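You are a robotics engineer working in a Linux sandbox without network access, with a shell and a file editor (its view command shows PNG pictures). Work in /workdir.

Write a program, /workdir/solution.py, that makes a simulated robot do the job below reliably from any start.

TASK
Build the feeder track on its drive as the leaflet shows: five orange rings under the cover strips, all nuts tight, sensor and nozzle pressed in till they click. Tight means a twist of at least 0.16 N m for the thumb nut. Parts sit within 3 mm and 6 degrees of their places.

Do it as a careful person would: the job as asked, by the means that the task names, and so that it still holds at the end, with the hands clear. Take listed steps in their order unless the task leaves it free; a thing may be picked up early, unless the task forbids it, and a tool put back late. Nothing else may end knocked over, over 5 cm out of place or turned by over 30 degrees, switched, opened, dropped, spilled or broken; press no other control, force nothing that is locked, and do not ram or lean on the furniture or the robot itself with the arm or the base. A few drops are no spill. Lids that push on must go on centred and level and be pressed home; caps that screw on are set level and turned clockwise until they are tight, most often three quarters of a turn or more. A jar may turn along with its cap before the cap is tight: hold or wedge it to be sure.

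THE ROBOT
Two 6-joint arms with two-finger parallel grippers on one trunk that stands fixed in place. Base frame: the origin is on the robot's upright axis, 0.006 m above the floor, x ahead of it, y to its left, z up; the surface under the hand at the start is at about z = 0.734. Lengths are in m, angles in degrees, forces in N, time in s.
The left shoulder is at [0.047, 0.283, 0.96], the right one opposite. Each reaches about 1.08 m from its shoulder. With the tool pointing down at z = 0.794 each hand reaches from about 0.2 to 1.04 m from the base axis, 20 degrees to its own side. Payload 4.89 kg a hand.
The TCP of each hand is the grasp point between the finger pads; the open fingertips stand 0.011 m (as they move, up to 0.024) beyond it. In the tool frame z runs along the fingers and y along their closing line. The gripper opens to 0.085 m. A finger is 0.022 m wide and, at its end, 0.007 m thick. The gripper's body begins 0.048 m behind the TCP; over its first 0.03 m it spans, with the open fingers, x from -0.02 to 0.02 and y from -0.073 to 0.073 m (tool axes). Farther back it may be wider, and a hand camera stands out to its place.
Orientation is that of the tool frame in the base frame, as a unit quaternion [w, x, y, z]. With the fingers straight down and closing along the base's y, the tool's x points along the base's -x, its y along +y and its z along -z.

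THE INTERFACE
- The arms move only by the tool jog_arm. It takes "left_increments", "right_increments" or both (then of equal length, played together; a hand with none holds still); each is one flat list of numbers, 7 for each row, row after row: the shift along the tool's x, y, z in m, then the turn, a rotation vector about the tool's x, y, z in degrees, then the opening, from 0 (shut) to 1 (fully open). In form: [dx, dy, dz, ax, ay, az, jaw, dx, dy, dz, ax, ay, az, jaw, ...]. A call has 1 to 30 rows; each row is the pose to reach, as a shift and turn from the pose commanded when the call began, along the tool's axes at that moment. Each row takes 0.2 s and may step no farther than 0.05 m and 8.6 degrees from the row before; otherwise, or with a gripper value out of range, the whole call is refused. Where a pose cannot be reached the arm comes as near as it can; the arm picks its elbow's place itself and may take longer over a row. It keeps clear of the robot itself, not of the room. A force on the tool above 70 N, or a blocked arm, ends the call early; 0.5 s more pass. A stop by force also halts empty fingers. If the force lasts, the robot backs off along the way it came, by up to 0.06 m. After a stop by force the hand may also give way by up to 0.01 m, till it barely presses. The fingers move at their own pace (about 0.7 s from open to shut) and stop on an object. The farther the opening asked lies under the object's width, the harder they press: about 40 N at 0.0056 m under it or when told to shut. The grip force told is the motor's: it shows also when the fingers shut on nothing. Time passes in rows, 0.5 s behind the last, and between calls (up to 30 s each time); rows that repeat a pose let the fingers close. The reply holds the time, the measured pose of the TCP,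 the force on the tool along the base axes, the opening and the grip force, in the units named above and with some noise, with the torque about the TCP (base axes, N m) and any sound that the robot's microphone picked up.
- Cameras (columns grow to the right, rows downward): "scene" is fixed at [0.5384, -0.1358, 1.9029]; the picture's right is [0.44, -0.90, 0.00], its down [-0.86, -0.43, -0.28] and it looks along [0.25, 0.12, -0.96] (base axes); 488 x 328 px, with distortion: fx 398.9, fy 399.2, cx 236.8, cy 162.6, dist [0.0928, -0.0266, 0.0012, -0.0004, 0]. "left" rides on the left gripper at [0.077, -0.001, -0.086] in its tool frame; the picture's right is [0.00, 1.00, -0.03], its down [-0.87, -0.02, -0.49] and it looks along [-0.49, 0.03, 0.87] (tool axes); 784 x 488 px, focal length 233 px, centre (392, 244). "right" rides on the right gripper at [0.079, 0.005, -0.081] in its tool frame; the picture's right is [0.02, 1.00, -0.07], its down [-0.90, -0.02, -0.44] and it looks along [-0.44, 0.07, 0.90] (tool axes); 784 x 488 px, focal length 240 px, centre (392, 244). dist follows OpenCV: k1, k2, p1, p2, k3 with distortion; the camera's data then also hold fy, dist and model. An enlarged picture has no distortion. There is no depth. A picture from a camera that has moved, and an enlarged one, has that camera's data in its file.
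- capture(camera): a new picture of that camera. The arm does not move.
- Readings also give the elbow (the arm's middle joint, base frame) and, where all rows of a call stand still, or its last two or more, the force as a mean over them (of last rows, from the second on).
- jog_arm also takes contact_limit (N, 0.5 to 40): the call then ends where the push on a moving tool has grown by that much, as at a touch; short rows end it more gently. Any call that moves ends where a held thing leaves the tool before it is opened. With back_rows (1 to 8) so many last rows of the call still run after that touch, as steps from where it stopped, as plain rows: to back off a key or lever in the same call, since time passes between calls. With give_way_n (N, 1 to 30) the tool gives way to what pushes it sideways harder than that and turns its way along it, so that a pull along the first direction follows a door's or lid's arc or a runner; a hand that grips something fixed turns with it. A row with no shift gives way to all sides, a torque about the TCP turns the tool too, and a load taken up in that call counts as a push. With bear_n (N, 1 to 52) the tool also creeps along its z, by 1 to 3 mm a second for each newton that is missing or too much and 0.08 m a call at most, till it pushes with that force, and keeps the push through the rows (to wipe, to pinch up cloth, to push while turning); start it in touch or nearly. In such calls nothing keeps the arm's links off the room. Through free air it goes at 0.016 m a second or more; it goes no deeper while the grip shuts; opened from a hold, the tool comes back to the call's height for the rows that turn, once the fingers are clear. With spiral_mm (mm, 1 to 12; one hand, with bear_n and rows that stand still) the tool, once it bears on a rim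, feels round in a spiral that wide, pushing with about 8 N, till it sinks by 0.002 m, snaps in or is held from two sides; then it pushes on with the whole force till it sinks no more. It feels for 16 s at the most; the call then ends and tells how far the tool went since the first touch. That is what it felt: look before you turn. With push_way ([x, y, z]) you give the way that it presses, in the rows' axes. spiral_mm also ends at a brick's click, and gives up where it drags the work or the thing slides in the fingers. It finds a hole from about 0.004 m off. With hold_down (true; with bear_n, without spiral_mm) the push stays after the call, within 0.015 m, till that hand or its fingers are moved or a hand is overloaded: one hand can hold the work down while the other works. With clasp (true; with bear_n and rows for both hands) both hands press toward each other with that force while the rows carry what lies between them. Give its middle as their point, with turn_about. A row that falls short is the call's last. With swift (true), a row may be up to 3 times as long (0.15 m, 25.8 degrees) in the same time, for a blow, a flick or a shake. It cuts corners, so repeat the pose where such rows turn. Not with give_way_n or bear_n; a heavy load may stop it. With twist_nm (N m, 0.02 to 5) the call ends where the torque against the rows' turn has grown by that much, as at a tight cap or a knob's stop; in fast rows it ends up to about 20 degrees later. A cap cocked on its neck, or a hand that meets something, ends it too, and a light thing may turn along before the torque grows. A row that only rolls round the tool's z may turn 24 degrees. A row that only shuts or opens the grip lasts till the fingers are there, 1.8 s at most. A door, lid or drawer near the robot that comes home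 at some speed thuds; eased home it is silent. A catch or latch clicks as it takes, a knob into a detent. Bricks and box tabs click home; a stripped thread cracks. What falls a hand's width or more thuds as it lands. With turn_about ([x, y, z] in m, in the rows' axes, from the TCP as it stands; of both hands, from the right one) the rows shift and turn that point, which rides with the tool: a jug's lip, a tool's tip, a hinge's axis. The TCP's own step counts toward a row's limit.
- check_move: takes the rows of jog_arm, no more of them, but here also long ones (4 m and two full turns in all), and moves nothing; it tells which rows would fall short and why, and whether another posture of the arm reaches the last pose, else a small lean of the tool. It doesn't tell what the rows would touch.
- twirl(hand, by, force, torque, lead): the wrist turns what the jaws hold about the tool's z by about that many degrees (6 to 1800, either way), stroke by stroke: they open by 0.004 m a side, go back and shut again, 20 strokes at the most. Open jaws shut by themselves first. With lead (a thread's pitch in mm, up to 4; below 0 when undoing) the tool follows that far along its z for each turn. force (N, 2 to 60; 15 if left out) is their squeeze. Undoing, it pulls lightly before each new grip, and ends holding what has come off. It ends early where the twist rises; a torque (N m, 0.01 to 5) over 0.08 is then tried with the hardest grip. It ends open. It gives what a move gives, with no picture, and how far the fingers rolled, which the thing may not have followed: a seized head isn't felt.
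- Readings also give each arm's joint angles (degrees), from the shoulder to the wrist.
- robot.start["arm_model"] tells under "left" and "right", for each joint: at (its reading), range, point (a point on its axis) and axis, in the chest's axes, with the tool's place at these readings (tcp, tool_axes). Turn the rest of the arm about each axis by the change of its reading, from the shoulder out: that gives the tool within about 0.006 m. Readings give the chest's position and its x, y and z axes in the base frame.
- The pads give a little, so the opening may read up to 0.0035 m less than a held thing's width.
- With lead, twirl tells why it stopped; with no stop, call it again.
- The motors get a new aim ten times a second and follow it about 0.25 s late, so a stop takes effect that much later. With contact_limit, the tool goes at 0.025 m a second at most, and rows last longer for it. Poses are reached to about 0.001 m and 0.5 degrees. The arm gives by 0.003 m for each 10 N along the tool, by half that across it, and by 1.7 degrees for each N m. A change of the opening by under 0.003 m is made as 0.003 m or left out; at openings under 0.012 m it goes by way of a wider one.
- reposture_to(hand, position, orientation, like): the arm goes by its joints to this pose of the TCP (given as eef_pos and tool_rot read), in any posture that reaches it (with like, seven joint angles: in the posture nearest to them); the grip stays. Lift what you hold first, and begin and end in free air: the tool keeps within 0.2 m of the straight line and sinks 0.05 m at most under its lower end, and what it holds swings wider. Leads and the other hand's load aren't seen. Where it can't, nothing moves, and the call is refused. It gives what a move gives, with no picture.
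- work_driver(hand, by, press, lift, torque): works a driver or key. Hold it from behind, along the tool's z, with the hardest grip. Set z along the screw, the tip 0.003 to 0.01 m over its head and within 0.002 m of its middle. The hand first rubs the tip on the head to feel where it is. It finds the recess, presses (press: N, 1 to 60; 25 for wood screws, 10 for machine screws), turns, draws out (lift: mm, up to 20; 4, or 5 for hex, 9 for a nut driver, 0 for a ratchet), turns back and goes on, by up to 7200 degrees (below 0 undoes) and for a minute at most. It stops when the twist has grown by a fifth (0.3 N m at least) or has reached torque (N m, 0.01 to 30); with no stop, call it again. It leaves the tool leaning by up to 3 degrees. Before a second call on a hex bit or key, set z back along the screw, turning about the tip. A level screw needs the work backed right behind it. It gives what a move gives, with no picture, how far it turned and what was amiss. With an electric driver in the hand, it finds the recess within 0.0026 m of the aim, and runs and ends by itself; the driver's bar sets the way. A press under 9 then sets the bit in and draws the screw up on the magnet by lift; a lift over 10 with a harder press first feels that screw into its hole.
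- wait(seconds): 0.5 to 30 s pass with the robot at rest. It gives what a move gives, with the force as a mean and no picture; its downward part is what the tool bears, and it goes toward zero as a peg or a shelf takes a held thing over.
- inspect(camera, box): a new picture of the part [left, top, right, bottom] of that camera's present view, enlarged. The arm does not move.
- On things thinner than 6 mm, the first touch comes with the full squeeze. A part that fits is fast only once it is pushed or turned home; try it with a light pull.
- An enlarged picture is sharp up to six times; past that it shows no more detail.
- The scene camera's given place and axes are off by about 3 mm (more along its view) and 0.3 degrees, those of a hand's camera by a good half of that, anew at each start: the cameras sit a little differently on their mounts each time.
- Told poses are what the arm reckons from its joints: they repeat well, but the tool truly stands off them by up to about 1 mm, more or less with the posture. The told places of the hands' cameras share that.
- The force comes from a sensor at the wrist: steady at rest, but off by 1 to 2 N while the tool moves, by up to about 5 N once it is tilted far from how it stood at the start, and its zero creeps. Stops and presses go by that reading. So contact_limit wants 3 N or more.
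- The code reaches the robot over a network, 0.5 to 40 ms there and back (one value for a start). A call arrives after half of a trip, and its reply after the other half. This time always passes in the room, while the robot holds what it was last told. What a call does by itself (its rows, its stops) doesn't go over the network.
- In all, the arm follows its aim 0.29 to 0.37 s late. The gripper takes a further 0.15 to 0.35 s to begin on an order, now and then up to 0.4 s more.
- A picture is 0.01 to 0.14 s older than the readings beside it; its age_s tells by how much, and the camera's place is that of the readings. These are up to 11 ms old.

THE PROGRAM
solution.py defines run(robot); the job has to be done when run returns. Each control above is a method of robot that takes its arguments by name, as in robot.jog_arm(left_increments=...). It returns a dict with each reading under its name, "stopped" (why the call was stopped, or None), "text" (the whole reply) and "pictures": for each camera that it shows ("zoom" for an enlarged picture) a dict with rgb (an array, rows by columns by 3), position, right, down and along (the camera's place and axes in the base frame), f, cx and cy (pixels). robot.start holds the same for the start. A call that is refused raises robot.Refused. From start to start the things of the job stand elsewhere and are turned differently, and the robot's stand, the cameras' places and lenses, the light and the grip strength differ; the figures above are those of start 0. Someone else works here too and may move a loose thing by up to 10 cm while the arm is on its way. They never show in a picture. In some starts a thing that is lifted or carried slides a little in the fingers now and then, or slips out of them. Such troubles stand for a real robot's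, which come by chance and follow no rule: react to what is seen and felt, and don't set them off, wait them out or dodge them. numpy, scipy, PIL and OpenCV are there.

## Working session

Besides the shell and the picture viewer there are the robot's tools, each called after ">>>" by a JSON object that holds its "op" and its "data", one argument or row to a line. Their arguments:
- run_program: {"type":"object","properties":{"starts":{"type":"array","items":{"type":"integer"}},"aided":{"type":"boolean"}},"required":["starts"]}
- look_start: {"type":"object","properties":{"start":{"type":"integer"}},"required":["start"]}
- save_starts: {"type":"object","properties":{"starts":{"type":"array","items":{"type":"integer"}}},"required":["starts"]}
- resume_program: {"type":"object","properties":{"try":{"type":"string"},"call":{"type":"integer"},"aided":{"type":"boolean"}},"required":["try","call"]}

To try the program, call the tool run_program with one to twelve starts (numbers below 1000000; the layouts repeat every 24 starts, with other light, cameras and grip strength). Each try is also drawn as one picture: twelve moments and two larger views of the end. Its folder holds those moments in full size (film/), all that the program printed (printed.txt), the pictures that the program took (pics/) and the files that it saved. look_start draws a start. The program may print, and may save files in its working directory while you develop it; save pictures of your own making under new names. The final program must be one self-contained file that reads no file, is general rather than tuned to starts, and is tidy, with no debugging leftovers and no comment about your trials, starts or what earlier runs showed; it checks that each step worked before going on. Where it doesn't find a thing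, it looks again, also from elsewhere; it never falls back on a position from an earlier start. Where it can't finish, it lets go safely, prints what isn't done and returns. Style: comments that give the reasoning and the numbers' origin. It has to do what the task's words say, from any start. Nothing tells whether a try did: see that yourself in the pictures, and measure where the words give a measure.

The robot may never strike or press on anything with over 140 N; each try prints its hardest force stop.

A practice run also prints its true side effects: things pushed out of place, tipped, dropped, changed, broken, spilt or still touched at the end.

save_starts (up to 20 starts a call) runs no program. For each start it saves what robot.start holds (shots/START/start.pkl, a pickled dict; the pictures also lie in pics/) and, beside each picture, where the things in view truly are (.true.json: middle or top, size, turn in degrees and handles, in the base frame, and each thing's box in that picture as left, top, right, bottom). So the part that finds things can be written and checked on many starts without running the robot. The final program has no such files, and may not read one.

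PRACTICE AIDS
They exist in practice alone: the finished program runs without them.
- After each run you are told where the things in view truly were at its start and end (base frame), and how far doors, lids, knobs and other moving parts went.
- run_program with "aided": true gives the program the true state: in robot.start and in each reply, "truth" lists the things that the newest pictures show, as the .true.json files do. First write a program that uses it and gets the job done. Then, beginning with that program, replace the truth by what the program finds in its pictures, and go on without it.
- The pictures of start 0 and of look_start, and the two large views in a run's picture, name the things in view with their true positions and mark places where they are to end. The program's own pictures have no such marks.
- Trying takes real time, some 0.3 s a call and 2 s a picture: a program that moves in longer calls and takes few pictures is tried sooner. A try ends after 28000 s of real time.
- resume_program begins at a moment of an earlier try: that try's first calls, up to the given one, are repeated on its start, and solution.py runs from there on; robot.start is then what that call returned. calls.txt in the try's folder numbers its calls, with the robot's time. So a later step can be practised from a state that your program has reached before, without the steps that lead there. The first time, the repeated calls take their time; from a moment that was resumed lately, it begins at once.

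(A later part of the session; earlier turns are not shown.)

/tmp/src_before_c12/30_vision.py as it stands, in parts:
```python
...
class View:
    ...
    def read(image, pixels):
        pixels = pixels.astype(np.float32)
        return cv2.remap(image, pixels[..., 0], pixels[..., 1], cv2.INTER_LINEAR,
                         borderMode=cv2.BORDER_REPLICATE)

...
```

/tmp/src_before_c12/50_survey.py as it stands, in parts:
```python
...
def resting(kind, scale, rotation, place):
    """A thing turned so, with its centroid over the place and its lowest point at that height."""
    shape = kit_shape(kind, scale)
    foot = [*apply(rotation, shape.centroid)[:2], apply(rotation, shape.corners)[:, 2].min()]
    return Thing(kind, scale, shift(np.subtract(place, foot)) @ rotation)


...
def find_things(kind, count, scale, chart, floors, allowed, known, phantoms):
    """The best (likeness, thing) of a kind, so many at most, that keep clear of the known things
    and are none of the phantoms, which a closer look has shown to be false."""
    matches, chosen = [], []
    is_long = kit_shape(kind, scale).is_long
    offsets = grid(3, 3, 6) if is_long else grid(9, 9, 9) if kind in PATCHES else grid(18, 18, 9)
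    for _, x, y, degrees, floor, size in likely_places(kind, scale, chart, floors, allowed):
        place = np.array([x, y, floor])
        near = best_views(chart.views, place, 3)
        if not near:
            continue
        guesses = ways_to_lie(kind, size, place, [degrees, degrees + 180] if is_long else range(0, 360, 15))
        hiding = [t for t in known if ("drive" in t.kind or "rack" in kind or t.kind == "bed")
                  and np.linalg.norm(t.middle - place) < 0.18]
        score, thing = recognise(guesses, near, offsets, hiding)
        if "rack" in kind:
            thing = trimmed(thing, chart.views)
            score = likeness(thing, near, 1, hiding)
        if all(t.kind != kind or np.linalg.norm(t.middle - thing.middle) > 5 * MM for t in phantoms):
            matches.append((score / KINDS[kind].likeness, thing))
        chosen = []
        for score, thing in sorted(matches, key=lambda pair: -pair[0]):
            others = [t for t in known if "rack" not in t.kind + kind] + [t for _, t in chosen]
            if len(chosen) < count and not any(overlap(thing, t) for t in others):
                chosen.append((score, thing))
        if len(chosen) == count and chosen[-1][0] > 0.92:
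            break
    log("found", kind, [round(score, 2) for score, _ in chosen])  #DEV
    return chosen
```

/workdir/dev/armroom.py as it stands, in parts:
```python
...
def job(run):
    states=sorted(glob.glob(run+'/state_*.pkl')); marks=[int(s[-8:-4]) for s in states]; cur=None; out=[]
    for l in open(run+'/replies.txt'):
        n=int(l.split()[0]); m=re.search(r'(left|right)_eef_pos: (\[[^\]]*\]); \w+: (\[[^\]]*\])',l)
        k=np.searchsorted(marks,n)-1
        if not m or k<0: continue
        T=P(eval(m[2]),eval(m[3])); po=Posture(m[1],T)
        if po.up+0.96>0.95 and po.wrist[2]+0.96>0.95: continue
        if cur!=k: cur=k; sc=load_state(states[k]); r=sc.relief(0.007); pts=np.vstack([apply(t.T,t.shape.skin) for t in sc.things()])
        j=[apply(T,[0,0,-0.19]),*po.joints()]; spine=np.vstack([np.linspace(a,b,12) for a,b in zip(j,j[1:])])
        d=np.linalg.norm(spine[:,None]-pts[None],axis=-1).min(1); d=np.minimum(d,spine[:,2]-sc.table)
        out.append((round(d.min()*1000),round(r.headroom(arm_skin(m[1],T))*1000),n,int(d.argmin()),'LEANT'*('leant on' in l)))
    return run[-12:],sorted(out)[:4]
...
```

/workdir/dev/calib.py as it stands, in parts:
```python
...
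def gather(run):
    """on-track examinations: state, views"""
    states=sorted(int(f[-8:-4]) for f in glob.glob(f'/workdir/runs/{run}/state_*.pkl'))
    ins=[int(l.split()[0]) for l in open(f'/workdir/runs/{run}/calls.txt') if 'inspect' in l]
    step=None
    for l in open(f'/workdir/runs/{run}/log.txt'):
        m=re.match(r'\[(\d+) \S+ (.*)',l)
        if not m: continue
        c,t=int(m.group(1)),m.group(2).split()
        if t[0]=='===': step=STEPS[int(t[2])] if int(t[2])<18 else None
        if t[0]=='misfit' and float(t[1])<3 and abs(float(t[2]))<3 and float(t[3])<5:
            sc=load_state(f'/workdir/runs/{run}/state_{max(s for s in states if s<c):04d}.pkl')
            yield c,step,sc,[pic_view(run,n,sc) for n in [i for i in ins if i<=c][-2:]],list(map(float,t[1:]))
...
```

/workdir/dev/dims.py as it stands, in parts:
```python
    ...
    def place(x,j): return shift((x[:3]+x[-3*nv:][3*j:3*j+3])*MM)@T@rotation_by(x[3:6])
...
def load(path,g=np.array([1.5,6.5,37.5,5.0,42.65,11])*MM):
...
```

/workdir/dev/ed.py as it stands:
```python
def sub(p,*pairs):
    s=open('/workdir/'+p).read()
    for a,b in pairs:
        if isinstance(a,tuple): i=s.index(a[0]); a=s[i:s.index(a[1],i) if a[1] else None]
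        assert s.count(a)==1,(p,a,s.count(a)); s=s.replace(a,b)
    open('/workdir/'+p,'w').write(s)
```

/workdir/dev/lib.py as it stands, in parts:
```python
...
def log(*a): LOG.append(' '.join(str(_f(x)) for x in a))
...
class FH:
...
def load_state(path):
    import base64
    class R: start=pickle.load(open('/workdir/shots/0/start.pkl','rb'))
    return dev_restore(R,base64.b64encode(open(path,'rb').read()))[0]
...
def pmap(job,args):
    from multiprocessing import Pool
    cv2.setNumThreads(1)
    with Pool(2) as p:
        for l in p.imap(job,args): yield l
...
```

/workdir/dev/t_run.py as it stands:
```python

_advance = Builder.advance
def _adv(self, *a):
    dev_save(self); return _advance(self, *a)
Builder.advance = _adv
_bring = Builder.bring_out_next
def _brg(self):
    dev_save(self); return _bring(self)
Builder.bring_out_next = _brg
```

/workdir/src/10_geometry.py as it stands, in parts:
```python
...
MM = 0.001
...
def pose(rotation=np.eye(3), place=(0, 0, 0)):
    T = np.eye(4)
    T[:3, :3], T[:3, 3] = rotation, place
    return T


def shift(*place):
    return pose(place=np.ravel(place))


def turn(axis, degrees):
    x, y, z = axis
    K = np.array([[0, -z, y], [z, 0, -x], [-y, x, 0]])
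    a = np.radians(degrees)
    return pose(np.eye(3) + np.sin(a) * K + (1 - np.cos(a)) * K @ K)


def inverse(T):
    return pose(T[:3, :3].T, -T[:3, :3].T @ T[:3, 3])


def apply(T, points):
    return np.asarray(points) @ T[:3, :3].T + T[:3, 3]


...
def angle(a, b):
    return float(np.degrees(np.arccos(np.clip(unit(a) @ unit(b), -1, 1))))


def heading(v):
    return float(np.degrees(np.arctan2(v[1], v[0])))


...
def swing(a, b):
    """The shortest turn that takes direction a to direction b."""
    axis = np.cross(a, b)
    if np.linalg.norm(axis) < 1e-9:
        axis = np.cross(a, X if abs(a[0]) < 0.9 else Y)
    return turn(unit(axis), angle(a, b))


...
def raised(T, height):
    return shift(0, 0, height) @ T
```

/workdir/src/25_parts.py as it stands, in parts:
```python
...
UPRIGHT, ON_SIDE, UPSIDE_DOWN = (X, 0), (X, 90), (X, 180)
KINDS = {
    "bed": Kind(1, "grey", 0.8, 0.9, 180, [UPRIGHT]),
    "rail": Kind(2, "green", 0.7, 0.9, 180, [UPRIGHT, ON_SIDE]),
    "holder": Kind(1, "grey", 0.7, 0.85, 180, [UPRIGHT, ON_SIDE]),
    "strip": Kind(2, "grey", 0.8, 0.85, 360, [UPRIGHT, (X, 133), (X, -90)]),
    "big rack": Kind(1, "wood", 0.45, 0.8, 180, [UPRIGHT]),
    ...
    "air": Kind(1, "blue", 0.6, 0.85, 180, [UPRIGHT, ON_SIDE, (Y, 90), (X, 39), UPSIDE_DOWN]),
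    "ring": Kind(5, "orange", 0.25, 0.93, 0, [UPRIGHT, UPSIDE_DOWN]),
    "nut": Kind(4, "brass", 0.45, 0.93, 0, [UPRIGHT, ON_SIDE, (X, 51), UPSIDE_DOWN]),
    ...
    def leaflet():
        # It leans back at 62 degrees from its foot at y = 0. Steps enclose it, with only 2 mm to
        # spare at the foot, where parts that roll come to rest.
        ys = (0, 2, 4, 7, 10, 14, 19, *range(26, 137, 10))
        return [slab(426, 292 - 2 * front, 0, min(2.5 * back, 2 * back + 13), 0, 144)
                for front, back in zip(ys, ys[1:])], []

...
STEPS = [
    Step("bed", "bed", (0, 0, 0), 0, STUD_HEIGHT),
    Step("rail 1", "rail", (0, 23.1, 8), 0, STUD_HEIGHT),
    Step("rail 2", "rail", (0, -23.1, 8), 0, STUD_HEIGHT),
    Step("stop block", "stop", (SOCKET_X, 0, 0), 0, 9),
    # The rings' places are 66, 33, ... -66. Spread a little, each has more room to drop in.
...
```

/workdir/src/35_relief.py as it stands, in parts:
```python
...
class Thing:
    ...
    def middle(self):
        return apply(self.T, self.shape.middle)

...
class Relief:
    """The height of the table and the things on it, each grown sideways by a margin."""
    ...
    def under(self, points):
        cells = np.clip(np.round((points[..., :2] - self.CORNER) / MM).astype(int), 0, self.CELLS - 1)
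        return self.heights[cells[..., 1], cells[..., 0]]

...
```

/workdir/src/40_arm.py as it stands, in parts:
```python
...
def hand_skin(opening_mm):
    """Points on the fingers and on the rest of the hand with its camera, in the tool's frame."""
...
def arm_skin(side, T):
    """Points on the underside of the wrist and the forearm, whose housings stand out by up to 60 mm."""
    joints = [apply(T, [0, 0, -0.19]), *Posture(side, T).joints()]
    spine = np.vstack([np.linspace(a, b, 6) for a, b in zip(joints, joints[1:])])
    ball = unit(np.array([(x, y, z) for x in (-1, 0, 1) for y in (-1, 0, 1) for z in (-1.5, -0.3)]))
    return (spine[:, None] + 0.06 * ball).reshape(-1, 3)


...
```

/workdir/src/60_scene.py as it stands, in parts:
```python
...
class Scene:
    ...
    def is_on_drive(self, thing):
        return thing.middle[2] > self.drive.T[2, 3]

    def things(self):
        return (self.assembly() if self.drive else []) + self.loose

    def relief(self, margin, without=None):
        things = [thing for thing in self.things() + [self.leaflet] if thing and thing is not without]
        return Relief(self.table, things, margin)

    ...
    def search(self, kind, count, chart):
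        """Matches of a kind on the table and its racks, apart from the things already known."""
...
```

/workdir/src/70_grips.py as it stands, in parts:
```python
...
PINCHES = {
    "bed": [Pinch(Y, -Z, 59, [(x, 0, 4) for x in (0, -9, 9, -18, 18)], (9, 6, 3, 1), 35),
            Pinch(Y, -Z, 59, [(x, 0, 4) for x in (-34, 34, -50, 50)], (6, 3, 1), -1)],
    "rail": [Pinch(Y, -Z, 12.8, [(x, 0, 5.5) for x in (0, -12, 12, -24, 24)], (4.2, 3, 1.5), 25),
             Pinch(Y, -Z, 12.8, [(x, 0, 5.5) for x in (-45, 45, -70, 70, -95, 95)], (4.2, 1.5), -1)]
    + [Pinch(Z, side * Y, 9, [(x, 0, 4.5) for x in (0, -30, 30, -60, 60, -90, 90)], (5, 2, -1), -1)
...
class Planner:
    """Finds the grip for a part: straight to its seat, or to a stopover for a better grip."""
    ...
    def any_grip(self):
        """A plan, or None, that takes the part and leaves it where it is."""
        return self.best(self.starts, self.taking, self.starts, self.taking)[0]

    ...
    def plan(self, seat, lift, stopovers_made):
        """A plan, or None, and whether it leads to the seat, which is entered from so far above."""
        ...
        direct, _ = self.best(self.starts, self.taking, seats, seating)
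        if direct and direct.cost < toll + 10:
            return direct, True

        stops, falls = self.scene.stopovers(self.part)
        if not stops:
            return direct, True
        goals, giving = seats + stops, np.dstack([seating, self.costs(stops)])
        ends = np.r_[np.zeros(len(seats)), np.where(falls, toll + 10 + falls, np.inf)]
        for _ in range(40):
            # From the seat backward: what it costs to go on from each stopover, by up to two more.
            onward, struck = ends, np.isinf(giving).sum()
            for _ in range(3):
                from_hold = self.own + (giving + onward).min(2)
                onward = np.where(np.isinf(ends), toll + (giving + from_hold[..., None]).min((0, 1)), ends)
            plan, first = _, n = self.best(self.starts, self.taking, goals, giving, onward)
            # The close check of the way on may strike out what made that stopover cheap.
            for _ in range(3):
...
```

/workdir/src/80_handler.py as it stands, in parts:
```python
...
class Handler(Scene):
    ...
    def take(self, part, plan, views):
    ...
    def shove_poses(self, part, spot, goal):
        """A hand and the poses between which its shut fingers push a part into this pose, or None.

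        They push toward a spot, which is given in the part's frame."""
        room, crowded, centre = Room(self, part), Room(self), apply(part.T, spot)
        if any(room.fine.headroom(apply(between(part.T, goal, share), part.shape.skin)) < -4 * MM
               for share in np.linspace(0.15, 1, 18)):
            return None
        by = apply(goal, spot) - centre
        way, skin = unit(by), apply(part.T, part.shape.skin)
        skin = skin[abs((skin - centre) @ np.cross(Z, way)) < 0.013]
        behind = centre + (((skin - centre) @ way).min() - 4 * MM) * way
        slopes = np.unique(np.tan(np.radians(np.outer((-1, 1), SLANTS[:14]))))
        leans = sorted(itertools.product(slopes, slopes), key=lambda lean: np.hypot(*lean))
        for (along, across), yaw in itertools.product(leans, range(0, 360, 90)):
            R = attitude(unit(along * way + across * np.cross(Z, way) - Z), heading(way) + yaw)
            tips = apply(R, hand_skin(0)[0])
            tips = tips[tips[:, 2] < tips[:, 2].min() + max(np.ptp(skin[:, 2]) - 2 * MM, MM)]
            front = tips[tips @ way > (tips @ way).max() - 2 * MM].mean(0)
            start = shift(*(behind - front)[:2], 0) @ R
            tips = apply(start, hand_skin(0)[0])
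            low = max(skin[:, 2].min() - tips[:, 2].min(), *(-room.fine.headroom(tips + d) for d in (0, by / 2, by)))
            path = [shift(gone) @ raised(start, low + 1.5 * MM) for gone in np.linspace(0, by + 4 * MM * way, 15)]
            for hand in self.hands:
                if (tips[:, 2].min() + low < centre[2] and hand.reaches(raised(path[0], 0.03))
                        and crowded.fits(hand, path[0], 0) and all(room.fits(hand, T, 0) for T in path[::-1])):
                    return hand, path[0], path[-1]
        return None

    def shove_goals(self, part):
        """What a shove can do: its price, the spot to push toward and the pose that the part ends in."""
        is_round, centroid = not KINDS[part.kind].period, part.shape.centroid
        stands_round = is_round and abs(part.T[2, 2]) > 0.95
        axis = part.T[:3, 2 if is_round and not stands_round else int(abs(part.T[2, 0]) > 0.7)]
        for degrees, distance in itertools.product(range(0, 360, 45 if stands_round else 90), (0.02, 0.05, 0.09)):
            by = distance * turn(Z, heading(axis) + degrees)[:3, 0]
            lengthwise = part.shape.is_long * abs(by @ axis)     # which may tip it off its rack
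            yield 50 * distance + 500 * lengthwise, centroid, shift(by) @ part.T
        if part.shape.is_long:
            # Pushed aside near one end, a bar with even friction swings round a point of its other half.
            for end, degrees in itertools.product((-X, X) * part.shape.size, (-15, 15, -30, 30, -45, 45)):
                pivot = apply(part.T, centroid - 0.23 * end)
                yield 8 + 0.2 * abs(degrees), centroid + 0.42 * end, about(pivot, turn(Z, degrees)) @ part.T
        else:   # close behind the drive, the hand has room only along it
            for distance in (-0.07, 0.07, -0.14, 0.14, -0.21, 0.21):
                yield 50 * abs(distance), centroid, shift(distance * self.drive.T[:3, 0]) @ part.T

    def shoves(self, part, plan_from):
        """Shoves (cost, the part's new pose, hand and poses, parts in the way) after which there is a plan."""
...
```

View /tmp/a.png

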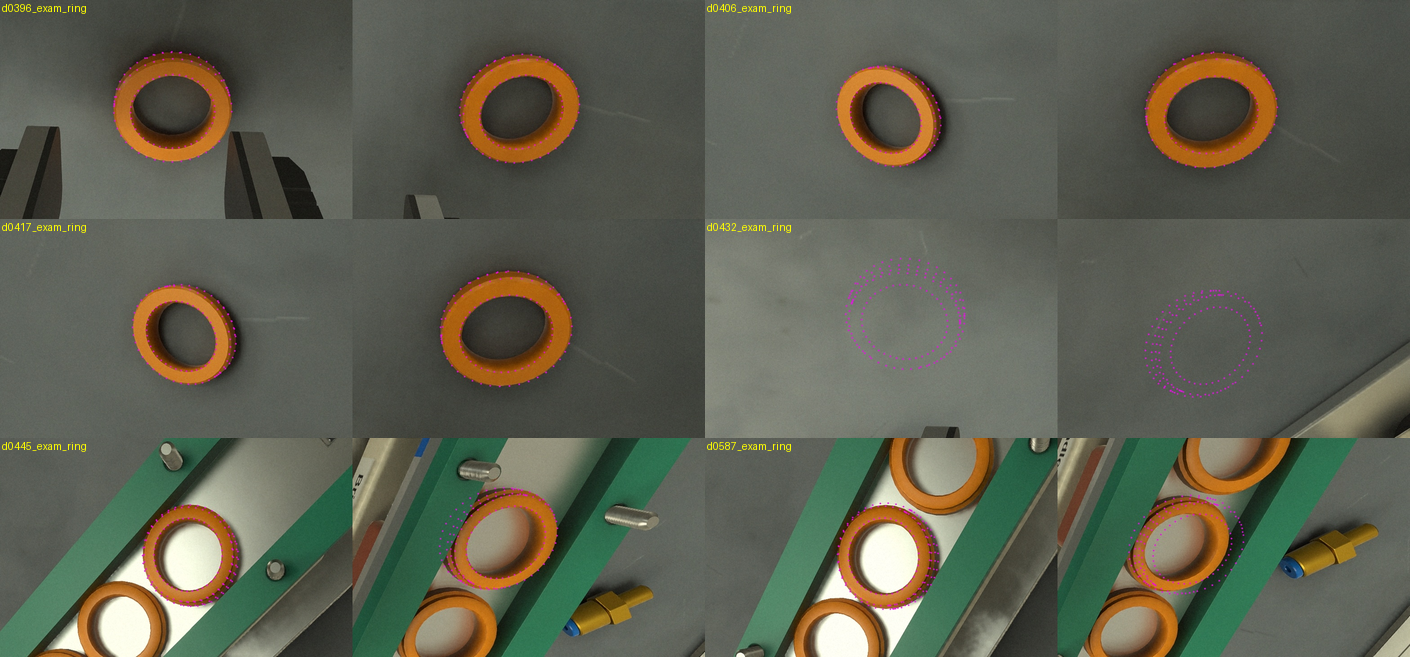

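```bash
cd /workdir && dev/rp 047_start128 397 402; dev/rp 047_start128 410 412;  cat > /tmp/a.py <<'E'
exec(open('/workdir/dev/lib.py').read())
import re
np.set_printoptions(precision=4,suppress=True,linewidth=150)
sc=load_state(sorted(glob.glob('/workdir/runs/047_start128/state_039*.pkl'))[0])
def P(p,q): return pose(Rotation.from_quat([*q[1:],q[0]]).as_matrix(),p)
print(sc.table,[(t.kind,t.middle) for t in sc.loose if t.kind in('ring','big rack','holder')])
for l in open('/workdir/runs/047_start128/replies.txt'):
    if int(l.split()[0]) in (401,412):
        m=re.search(r'(left|right)_eef_pos: (\[[^\]]*\]); \w+: (\[[^\]]*\])',l); T=P(eval(m[2]),eval(m[3])); print(T[:3].T)
        r=sc.relief(0.001,[t for t in sc.loose if t.kind=='ring'][0])
        for s in (*[apply(T,p) for p in hand_skin(37)],arm_skin('left',T)):
            h=s[:,2]-r.under(s); print(h.min(),s[h.argmin()],apply(inverse(T),s[h.argmin()]))
E
python /tmp/a.py; cp runs/047_start128/d0398_hover_ring.jpg /tmp/a.jpg
```

```text
397 {} | 780.8; left: [0.8741,0.4356,0.7851]; q: [-0.406,-0.578,0.58,-0.406]; F: [-2.0,-1.8,0.4]; M: [-0.03,-0.12,0.24]; w: 0.0371; g: 0.2
399 {'contact_limit': 6} | 782.6; left: [0.8734,0.4355,0.7746]; q: [-0.406,-0.578,0.579,-0.407]; F: [-2.0,-2.2,0.8]; M: [0.06,-0.13,0.23]; w: 0.0371; g: 0.1
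400 {'contact_limit': 4} | 784.6; left: [0.8737,0.4355,0.7608]; q: [-0.405,-0.579,0.58,-0.406]; F: [-1.5,-2.6,1.0]; M: [0.08,-0.08,0.17]; w: 0.0371; g: 0.0; stopped in row 7: changed by as much as was asked
401 {'contact_limit': 4} | 785.8; left: [0.8733,0.4354,0.7603]; q: [0.405,0.581,-0.58,0.404]; F: [-1.8,-1.4,1.8]; M: [0.08,-0.11,0.23]; w: 0.0371; g: 0.0; stopped in row 4: changed by as much as was asked
402 {} | 787.6; left: [0.8738,0.436,0.7942]; q: [0.406,0.58,-0.579,0.405]; F: [-2.2,-1.4,0.7]; M: [0.0,-0.14,0.26]; w: 0.0371; g: 0.0
410 {'contact_limit': 6} | 806.3; left: [0.8739,0.4353,0.7748]; q: [-0.404,-0.58,0.58,-0.406]; F: [-2.6,-1.2,0.7]; M: [-0.01,-0.15,0.32]; w: 0.0371; g: 0.1
411 {'contact_limit': 4} | 808.2; left: [0.8738,0.4356,0.7603]; q: [0.402,0.581,-0.58,0.405]; F: [-1.0,-1.5,1.0]; M: [0.04,-0.08,0.1]; w: 0.0371; g: 0.1; stopped in row 7: changed by as much as was asked
412 {'contact_limit': 4} | 809.4; left: [0.8741,0.4358,0.7601]; q: [0.403,0.582,-0.579,0.404]; F: [-1.7,-2.0,1.9]; M: [0.12,-0.1,0.21]; w: 0.0371; g: 0.0; stopped in row 3: changed by as much as was asked
0.7333406839634307 [('holder', array([0.9621, 0.0129, 0.7428])), ('big rack', array([0.7206, 0.5833, 0.7402])), ('ring', array([0.8738, 0.4179, 0.7366]))]
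[[ 0.002  -0.3463  0.9381]
 [-1.     -0.0004  0.002 ]
 [-0.0004 -0.9381 -0.3463]
 [ 0.8733  0.4354  0.7603]]
0.008562563997143946 [0.8993 0.4175 0.7419] [-0.011  -0.026   0.0232]
0.015134281792354098 [0.8988 0.4598 0.7485] [-0.0195 -0.0255 -0.0188]
0.032757030551983535 [0.8734 0.6136 0.7661] [-0.0563 -0.0001 -0.1692]
[[ 0.0027 -0.3485  0.9373]
 [-1.     -0.0043  0.0013]
 [ 0.0036 -0.9373 -0.3485]
 [ 0.8741  0.4358  0.7601]]
0.008339310196063265 [0.9002 0.418  0.7417] [-0.011  -0.026   0.0232]
0.015009049789296403 [0.8995 0.4603 0.7483] [-0.0195 -0.0255 -0.0188]
0.03297106621698198 [0.8734 0.6139 0.7663] [-0.0562 -0.0001 -0.1691]
```

```bash
cd /workdir && cat > /tmp/e.py <<'E'
exec(open('/workdir/dev/ed.py').read())
sub('src/25_parts.py',
('''0.25, 0.93, 0, [UPRIGHT, UPSIDE_DOWN])''','''0.25, 0.93, 0, [UPRIGHT, ON_SIDE, UPSIDE_DOWN])'''))
sub('src/70_grips.py',
('''np.where(falls, toll + 10 + falls, np.inf)]
''','''np.where(falls, toll + 10 + falls + falls ** 2 / 8, np.inf)]    # it may bounce
'''))
sub('src/50_survey.py',
('''        if all(t.kind != kind or np.linalg.norm(t.middle''','''        # From above, a thing that is known already also matches as a second one on top of itself.
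        if any(t.kind == kind and np.linalg.norm((t.middle - thing.middle)[:2]) < 8 * MM for t in known):
            score *= 0.45
        if all(t.kind != kind or np.linalg.norm(t.middle'''))
E
python /tmp/e.py; python dev/plans.py runs/046_start128/state_0374.pkl runs/047_start128/state_039*.pkl; ls runs/047_start128/state_04[23]*; dev/mk.sh runs/046_start128/state_0374.pkl 8
```

```text
runs/046_start128/state_0374.pkl: rin:l2/40>l10/10>Tl air:l9/9 str:l48/18>Tl str:l nut:l nut:l nut:l nut:l9/9 noz:l39/55 sen:l>l49/45 35s
runs/047_start128/state_0392.pkl: rin:l55/35>l10/10>Tl air:l9/9 str:l48/18>Tl str:l nut:l nut:l nut:l nut:l9/9 noz:l39/55 sen:l>l49/45 35s
runs/047_start128/state_0428.pkl
2583 solution.py
```

>>> {"op": "resume_program", "data": {
  "try": "046_start128",
  "call": 374
}}

```text
start 128: the program ran to its end; ended at 911 s after 86 calls; force stops 0; side effects: none; picture: runs/048_start128/film.png
truly, at the start (base frame, m): track bed middle [0.829, 0.608, 0.752], turned 102.0 degrees; guide rail middle [0.757, 0.585, 0.752], turned 111.0 degrees; cover strip middle [0.714, 0.389, 0.736], turned 18.0 degrees; guide rail middle [0.699, 0.589, 0.752], turned 111.0 degrees; cover strip middle [0.532, 0.551, 0.743], turned -82.0 degrees; stop block middle [0.963, -0.168, 0.749], turned 35.0 degrees; air block middle [0.902, -0.033, 0.749], turned 76.0 degrees; trial ring middle [0.804, 0.062, 0.751], turned 105.0 degrees; trial ring middle [0.825, 0.009, 0.751], turned 132.0 degrees; trial ring middle [0.848, -0.029, 0.751], turned 117.0 degrees; trial ring middle [0.871, -0.072, 0.751], turned -69.0 degrees; trial ring middle [0.889, -0.12, 0.751], turned -75.0 degrees; queue sensor middle [0.921, 0.193, 0.742], turned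 120.0 degrees; blast nozzle middle [0.907, 0.311, 0.742], turned -24.0 degrees; thumb nut middle [0.761, -0.109, 0.742], turned 154.0 degrees; thumb nut middle [0.63, 0.225, 0.742], turned -5.0 degrees
truly, at the end (base frame, m): track bed middle [0.789, 0.267, 0.814], turned 105.0 degrees; guide rail middle [0.811, 0.273, 0.822], turned -75.0 degrees; cover strip middle [0.714, 0.389, 0.736], turned 18.0 degrees; guide rail middle [0.767, 0.262, 0.822], turned -75.0 degrees; cover strip middle [0.532, 0.551, 0.743], turned -82.0 degrees; stop block middle [0.812, 0.179, 0.825], turned 105.0 degrees; air block middle [0.902, -0.033, 0.749], turned 76.0 degrees; trial ring middle [0.805, 0.204, 0.821], turned 118.0 degrees; trial ring middle [0.797, 0.235, 0.821], turned 143.0 degrees; trial ring middle [0.789, 0.267, 0.821], turned 135.0 degrees; trial ring middle [0.773, 0.329, 0.821], turned -95.0 degrees; trial ring middle [0.78, 0.299, 0.821], turned -62.0 degrees; queue sensor middle [0.921, 0.193, 0.742], turned 120.0 degrees; blast nozzle middle [0.907, 0.311, 0.742], turned -25.0 degrees; thumb nut middle [0.761, -0.109, 0.742], turned 154.0 degrees; thumb nut middle [0.63, 0.225, 0.742], turned -5.0 degrees
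Given up, as practice ends here. Not done: air block, cover strip 1, cover strip 2, thumb nut 1, thumb nut 2, thumb nut 3, thumb nut 4, nozzle, sensor
```

```bash
cd /workdir && grep -v "check\|  down\|===\|ARRIVAL" runs/048_start128/log.txt | cut -c1-110 | sed 's/ [0-9]*s\]//' | head -16; cat > dev/landings.py <<'E'
exec(open('/workdir/dev/lib.py').read())
import re
out=[]; n=0
for run in sorted(glob.glob('/workdir/runs/0[34]*')):
    if not os.path.exists(run+'/log.txt') or not glob.glob(run+'/state_*'): continue
    try: st=pickle.load(open(sorted(glob.glob(run+'/state_*'))[0],'rb'))
    except Exception: continue
    D=st['drive'][2]; L=open(run+'/log.txt').read().split('\n'); drop=False; n+=1
    for i,l in enumerate(L):
        if 'DROP' in l: drop=True
        m=re.search(r'look_for (\w+) ([\d.]+) \[([^\]]*)\] from \[([^\]]*)\]',l)
        if m and float(m[2])>0.75:
            p,q=(np.array(m[k].split(),float) for k in (3,4)); ex=[re.search(r'tilt ([\d.]+)',x) for x in L[i:i+6] if 'examine '+m[1] in x]
            out.append((m[1],drop,apply(inverse(D),p),apply(inverse(st['leaflet']),p),apply(inverse(st['edge']),p)[1],np.linalg.norm((p-q)[:2]),float(ex[0][1]) if ex else -1)); drop=False
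pickle.dump(out,open('/workdir/data/landings.pkl','wb'))
print(n,len(out),sum(o[1] for o in out))
im=np.full((700,1200,3),255,np.uint8); cv2.rectangle(im,(600-112,350-46),(600+112,350+46),(0,0,0))
for k,d,p,l,e,far,t in out:
    c=(int(600+p[0]*1000),int(350-p[1]*1000)); col=(255,0,0) if l[1]>-0.03 and abs(l[0])<0.23 else (0,150,0) if e<0.04 else (0,0,255) if d else (150,150,150)
    cv2.circle(im,c,3,col,-1); cv2.putText(im,f'{k[:3]}{t:.0f}',(c[0]+3,c[1]),0,0.35,col)
Image.fromarray(im).save('/tmp/a.png')
for k in PINCHES: print(k,sorted(round(o[5]*1000) for o in out if o[0]==k and o[1]))
E
python dev/landings.py
```

```text
[380 examine ring [0.869] [-0.1  0.   0.3] tilt 132.9 
[380 plan left False 191.0091 17.7755 35.0
[382 hover 0.7767 
[385 gripped 0.0009 0.0302 0.0311 [1.  0.9 1.5] [ 0.35  0.2  -0.82][-0.35 -0.12  0.14]
[387 load SLID 0.7769 0.7563 [-3.97 -0.05  3.57] [ -0.3 -12.5  -0.2] 
[389 put down 0.0006 [702.   130.   740.07][180.   0.   0.]
[395 examine ring [0.9028] [-0.8 -1.   0.2] tilt 178.8 
[395 plan right False 179.2585 55.0 35.0
[398 hover 0.8613 
[401 gripped 0.0003 0.031 0.0311 [-0.5  1.   2.3] [-0.02  0.28 -0.27][-0.01  0.08  0.22]
[403 load 0.8368 0.8368 [-0.3   0.07  0.03] [0.1 0.1 0.1] 
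[405 put down 0.0009 [700.38 132.81 748.94][87.75 23.51 23.51]
[412 examine ring [0.8145, 0.8142, 0.8164] [-2.9 -1.3  0.3] tilt 90.0 
[412 plan left False 91.5139 10.0 10.0
[415 hover 0.7153 
[420 gripped 0.0006 0.0313 0.0311 [1.4 0.7 0.3] [-0.17 -0.3  -0.01][ 0.02 -0.34 -0.13]
74 73 42
bed [291]
rail [1, 24, 53, 78]
strip [2, 12, 16, 40, 59, 84, 98]
stop [108, 131]
air [2, 16, 63, 76, 80, 117]
ring [3, 84, 103, 127, 149, 183]
nut [1, 9, 15, 16, 31, 34, 36, 42, 53, 94, 326]
nozzle [32, 35, 37, 71]
sensor [96]
```

View /tmp/a.png

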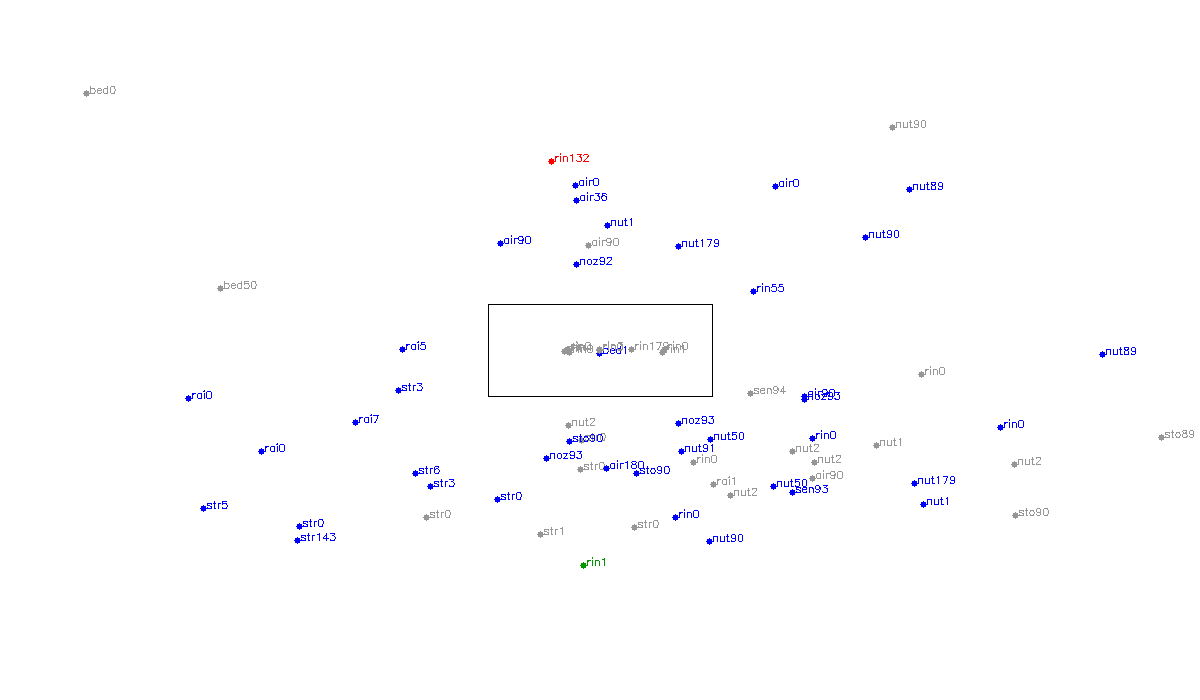

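```bash
cd /workdir && cat > dev/cover.py <<'E'
exec(open('/workdir/dev/lib.py').read())
RUNS=sorted(glob.glob('/workdir/runs/04[234]_*'))
def case(seed):
    rng=np.random.default_rng(seed); run=RUNS[seed%24]
    while True:
        f=rng.choice(sorted(glob.glob(run+'/state_*'))); sc=load_state(f); n=pickle.load(open(f,'rb'))['n']
        if n>=len(STEPS) or n!=len(sc.built): continue
        st=STEPS[n]; c=[t for t in sc.loose if t.kind==st.kind]
        if c and not any(sc.is_on_drive(t) for t in c): break
    part=c[0]; others=[t for t in sc.things() if t is not part]; R=Relief(sc.table,others,0.001); home=part.middle
    while True:
        p=apply(sc.drive.T,rng.normal(size=3)*[.15,.11,0])
        if part.shape.is_long: p=home+rng.uniform()*(sc.drive.middle-home)+rng.normal(size=3)*.05
        lies=KINDS[part.kind].lies; lie=lies[rng.integers(len(lies))] if part.kind not in('nozzle','sensor') else lies[1]
        t=resting(part.kind,part.scale,turn(Z,rng.uniform(0,360) if not part.shape.is_long else heading(sc.drive.T[:3,0])+rng.normal()*25+180*rng.integers(2))@turn(*lie),[*p[:2],sc.table])
        l=apply(inverse(sc.leaflet.T),t.corners)
        if abs(l[:,0]).min()<0.22 and l[:,1].max()>-0.002: t.T=shift(-(l[:,1].max()+.002)*sc.leaflet.T[:3,1])@t.T
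        if R.under(apply(t.T,t.shape.skin)).max()<sc.table+MM and apply(inverse(sc.table_edge),t.middle)[1]>0.01: break
    part.T=t.T; return sc,part,st,run,lie
def job(seed):
    sc,part,st,run,lie=case(seed); t0=time.time()
    txt=f'{seed} {run[-3:]} {part.kind} {lie[1]} {np.round(apply(inverse(sc.drive.T),part.middle)[:2]*1000)} {np.round(part.middle[:2],2)} L{apply(inverse(sc.leaflet.T),part.middle)[1]*1000:.0f} '
    k=sc.scale*MM; place=shift(k*np.array(st.place))@turn(Z,st.yaw); seat,lift=sc.drive.T@place,k*(st.entry-st.place[2])
    if st.kind=='ring': seat,lift=raised(seat,lift-.8*MM),0
    for n in range(5):
        p,d=Planner(sc,part,part.T).plan(seat,lift+2*MM,n)
        if not p:
            s=next(sc.shoves(part,lambda s,T:Planner(s,part,T).plan(seat,lift+2*MM,n)[0]),None)
            txt+='SHOVE' if s else 'NONE'+(' (grip)' if Planner(sc,part,part.T).any_grip() else ''); break
        txt+=f'{p.hand.side[0]}{angle(p.take[:3,2],-Z):.0f}/{angle((p.goal@p.hold.tool)[:3,2],-Z):.0f}'
        if d: break
        txt+='>'; part.T=p.goal
        if not any(abs(angle(part.T[:3,2],Z)-abs(l[1]))<3 for l in KINDS[part.kind].lies):
            txt+='T'; part.T=resting(part.kind,part.scale,swing(part.T[:3,2],Z)@pose(part.T[:3,:3]),[*part.middle[:2],sc.table]).T
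    return txt+f' {time.time()-t0:.0f}s'
if __name__=='__main__':
    for l in pmap(job,eval(sys.argv[1])): print(l,flush=True)
E
timeout 570 python dev/cover.py "range(300)" > /tmp/cover.txt; wc -l /tmp/cover.txt; grep -c SHOVE /tmp/cover.txt; grep NONE /tmp/cover.txt
```

```text
193 /tmp/cover.txt
10
5 113 bed 0 [-361.  155.] [1.08 0.04] L-76 NONE 11s
27 107 bed 0 [-11.  84.] [ 0.93 -0.04] L-144 NONE 4s
85 t96 rail 0 [-111.  178.] [1.01 0.13] L-15 NONE 6s
129 103 nut 180 [131. 182.] [ 1.03 -0.19] L-12 NONE 10s
156 108 bed 0 [-121.  146.] [ 0.99 -0.12] L-46 NONE 2s
157 t96 ring 0 [43. 61.] [ 0.89 -0.02] L-140 NONE 24s
163 114 nut 90 [ 55. 214.] [1.06 0.02] L-14 NONE 11s
```

```bash
cd /workdir && cat > /tmp/e.py <<'E'
exec(open('/workdir/dev/ed.py').read())
sub('src/80_handler.py',
('''        else:   # close behind the drive, the hand has room only along it
            for distance in (-0.07, 0.07, -0.14, 0.14, -0.21, 0.21):
                yield 50 * abs(distance), centroid, shift(distance * self.drive.T[:3, 0]) @ part.T
''','''        else:   # close to the drive or the leaflet, the hand has room only along it
            wall = self.leaflet if apply(inverse(self.leaflet.T), part.middle)[1] > -0.04 else self.drive
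            for distance in (-0.07, 0.07, -0.14, 0.14, -0.21, 0.21):
                yield 50 * abs(distance), centroid, shift(distance * wall.T[:3, 0]) @ part.T
'''))
E
python /tmp/e.py; python dev/cover.py "[129,163]"; cat > /tmp/a.py <<'E'
__name__='x'
exec(open('/workdir/dev/cover.py').read())
for s in (157,129,163):
    sc,part,st,run,lie=case(s); print(s,sc.scale,[(t.kind,np.round(apply(inverse(sc.drive.T),t.middle)[:2]*1000)) for t in sc.loose if np.linalg.norm(t.middle-part.middle)<0.25])
    for price,spot,goal in sc.shove_goals(part):
        p=sc.shove_poses(part,spot,goal)
        print('  ',np.round(sc.drive.T[:3,:3].T@(goal-part.T)[:3,3]*1000)[:2],p and (p[0].side,round(angle(p[1][:3,2],-Z)),bool(Planner(sc,part,goal).any_grip())),end='')
    print()
E
python /tmp/a.py
```

```text
129 103 nut 180 [131. 182.] [ 1.03 -0.19] L-12 NONE 10s
163 114 nut 90 [ 55. 214.] [1.06 0.02] L-14 NONE 14s
157 0.9249 [('holder', array([289.,  90.])), ('ring rack', array([284.,   2.])), ('air', array([74., 95.])), ('ring', array([43., 61.])), ('ring', array([284.,   2.])), ('nut', array([  57., -108.])), ('nut', array([ 172., -124.]))]
   [ 17. -10.] None   [ 43. -26.] None   [ 77. -47.] None   [19.  5.] None   [49. 12.] None   [87. 22.] None   [10. 17.] None   [26. 43.] None   [47. 77.] None   [-5. 19.] None   [-12.  49.] None   [-22.  87.] None   [-17.  10.] None   [-43.  26.] None   [-77.  47.] None   [-19.  -5.] None   [-49. -12.] None   [-87. -22.] None   [-10. -17.] None   [-26. -43.] None   [-47. -77.] None   [  5. -19.] None   [ 12. -49.] None   [ 22. -87.] None   [-70.  -0.] None   [70.  0.] None   [-140.   -0.] None   [140.   0.] None   [-210.   -0.] None   [210.   0.] None
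129 0.9416 [('holder', array([325.,  71.])), ('ring rack', array([273.,  -7.])), ('nut', array([131., 182.])), ('sensor', array([-14., 117.]))]
   [ 14. -14.] None   [ 36. -35.] None   [ 64. -63.] None   [20.  0.] None   [50.  1.] None   [90.  1.] None   [14. 14.] None   [35. 36.] None   [63. 64.] None   [-0. 20.] None   [-1. 50.] None   [-1. 90.] None   [-14.  14.] None   [-36.  35.] None   [-64.  63.] None   [-20.  -0.] None   [-50.  -1.] None   [-90.  -1.] None   [-14. -14.] None   [-35. -36.] None   [-63. -64.] None   [  0. -20.] None   [  1. -50.] None   [  1. -90.] None   [-70.  -4.] None   [70.  4.] None   [-140.   -9.] None   [140.   9.] None   [-210.  -13.] None   [210.  13.] None
163 0.9535 [('nut', array([ 55., 214.])), ('nozzle', array([ 73., 168.])), ('sensor', array([-46., 101.]))]
   [19.  7.] None   [47. 18.] None   [84. 32.] None   [-7. 19.] None   [-18.  47.] None   [-32.  84.] None   [-19.  -7.] None   [-47. -18.] None   [-84. -32.] None   [  7. -19.] None   [ 18. -47.] None   [ 32. -84.] None   [-70.  -4.] None   [70.  4.] None   [-140.   -9.] None   [140.   9.] None   [-210.  -13.] None   [210.  13.] None
```

```bash
cd /workdir && cp src/80_handler.py /tmp/80.bak && cat > /tmp/e.py <<'E'
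exec(open('/workdir/dev/ed.py').read())
sub('src/80_handler.py',
('''        for (along, across), yaw in itertools.product(leans, range(0, 360, 90)):
''','''        # Where room is short, the fingers push off their middle; they are 15 mm wide at least.
        for aside, (along, across), yaw in itertools.product((0, -6 * MM, 6 * MM), leans, range(0, 360, 90)):
'''),
('''            start = shift(*(behind - front)[:2], 0) @ R
''','''            start = shift(*(behind + aside * np.cross(Z, way) - front)[:2], 0) @ R
'''))
E
python /tmp/e.py; python dev/cover.py "[129,163,157,5,27,85,156]"
```

```text
129 103 nut 180 [131. 182.] [ 1.03 -0.19] L-12 NONE 27s
163 114 nut 90 [ 55. 214.] [1.06 0.02] L-14 NONE 40s
157 t96 ring 0 [43. 61.] [ 0.89 -0.02] L-140 SHOVE 9s
5 113 bed 0 [-361.  155.] [1.08 0.04] L-76 NONE 24s
27 107 bed 0 [-11.  84.] [ 0.93 -0.04] L-144 NONE 10s
85 t96 rail 0 [-111.  178.] [1.01 0.13] L-15 NONE 6s
156 108 bed 0 [-121.  146.] [ 0.99 -0.12] L-46 NONE 2s
```

```bash
cd /workdir && cat > /tmp/e.py <<'E'
exec(open('/workdir/dev/ed.py').read())
sub('src/80_handler.py',
('''            wall = self.leaflet if apply(inverse(self.leaflet.T), part.middle)[1] > -0.04 else self.drive
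            for distance in (-0.07, 0.07, -0.14, 0.14, -0.21, 0.21):
                yield 50 * abs(distance), centroid, shift(distance * wall.T[:3, 0]) @ part.T
''','''            at_leaflet = apply(inverse(self.leaflet.T), part.middle)[1] > -0.04
            wall, turns = (self.leaflet, (-10, -170, -25, -155)) if at_leaflet else (self.drive, (0, 180))
            for degrees, distance in itertools.product(turns, (0.07, 0.14, 0.21)):
                yield 50 * distance, centroid, shift(distance * (wall.T @ turn(Z, degrees))[:3, 0]) @ part.T
'''))
E
python /tmp/e.py; python dev/cover.py "[129,163]"; timeout 480 python dev/cover.py "range(300,500)" > /tmp/cover.txt; wc -l /tmp/cover.txt; grep -c SHOVE /tmp/cover.txt; grep NONE /tmp/cover.txt
```

```text
129 103 nut 180 [131. 182.] [ 1.03 -0.19] L-12 SHOVE 33s
163 114 nut 90 [ 55. 214.] [1.06 0.02] L-14 NONE 58s
124 /tmp/cover.txt
4
308 115 nut 0 [-22.  59.] [0.91 0.02] L-129 NONE 62s
316 112 bed 0 [-441.  150.] [ 1.11 -0.1 ] L-29 NONE 57s
323 106 nut 90 [239. 244.] [ 1.12 -0.09] L44 NONE 38s
343 t99 bed 0 [-203.  182.] [ 1.08 -0.05] L-49 NONE 12s
370 105 nut 180 [-223.  232.] [1.11 0.17] L84 NONE 150s
```

```bash
cd /workdir && cat > /tmp/e.py <<'E'
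exec(open('/workdir/dev/ed.py').read())
sub('src/80_handler.py',
('''        # Where room is short, the fingers push off their middle; they are 15 mm wide at least.
        for aside, (along, across), yaw in itertools.product((0, -6 * MM, 6 * MM), leans, range(0, 360, 90)):
''','''        # Where room is short, the fingers (15 mm wide at least) push a small part off their middle.
        asides = (0,) if part.shape.is_long else (0, -6 * MM, 6 * MM)
        for aside, (along, across), yaw in itertools.product(asides, leans, range(0, 360, 90)):
'''))
E
python /tmp/e.py; ./build.sh dev/t_run.py dev/guard.py; grep -B6 -A5 "TROUBLE" runs/046_start137/log.txt | cut -c1-120; python dev/armroom.py 046
```

```text
2573 solution.py
[430 1113s] plan right True 0.2033 0.9761 0.0056
[432 1118s] hover 0.8892 
[435 1122s] gripped 0.0007 0.0029 0.0027 [0.6 0.6 0.8] [-0.57 -0.4  -0.28][ 0.17  0.23 -0.17]
[440 1143s] track 0.8112 [-0.2  -0.16  0.  ][ 0.   -0.    0.19]
[441 1144s] ARRIVAL [0.003, 0.5791]
[442 1145s] load SLID 0.7495 0.3677 [ 0.67 -0.03  0.65] [-0.1 19.5 -0.7] 
[443 1148s] TROUBLE something is in the hand's way
[446 1158s] put down 0.0022 [ 724.83 -177.78  749.62][  0.   0. 105.]
[448 1160s] === step 10 cover strip 1
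[452 1164s] examine strip [0.9127] [ 0.2 -1.4 -2.1] tilt 0.3 
[452 1164s] plan right True 0.0015 0.0 0.0056
[454 1166s] hover 0.8864 
```

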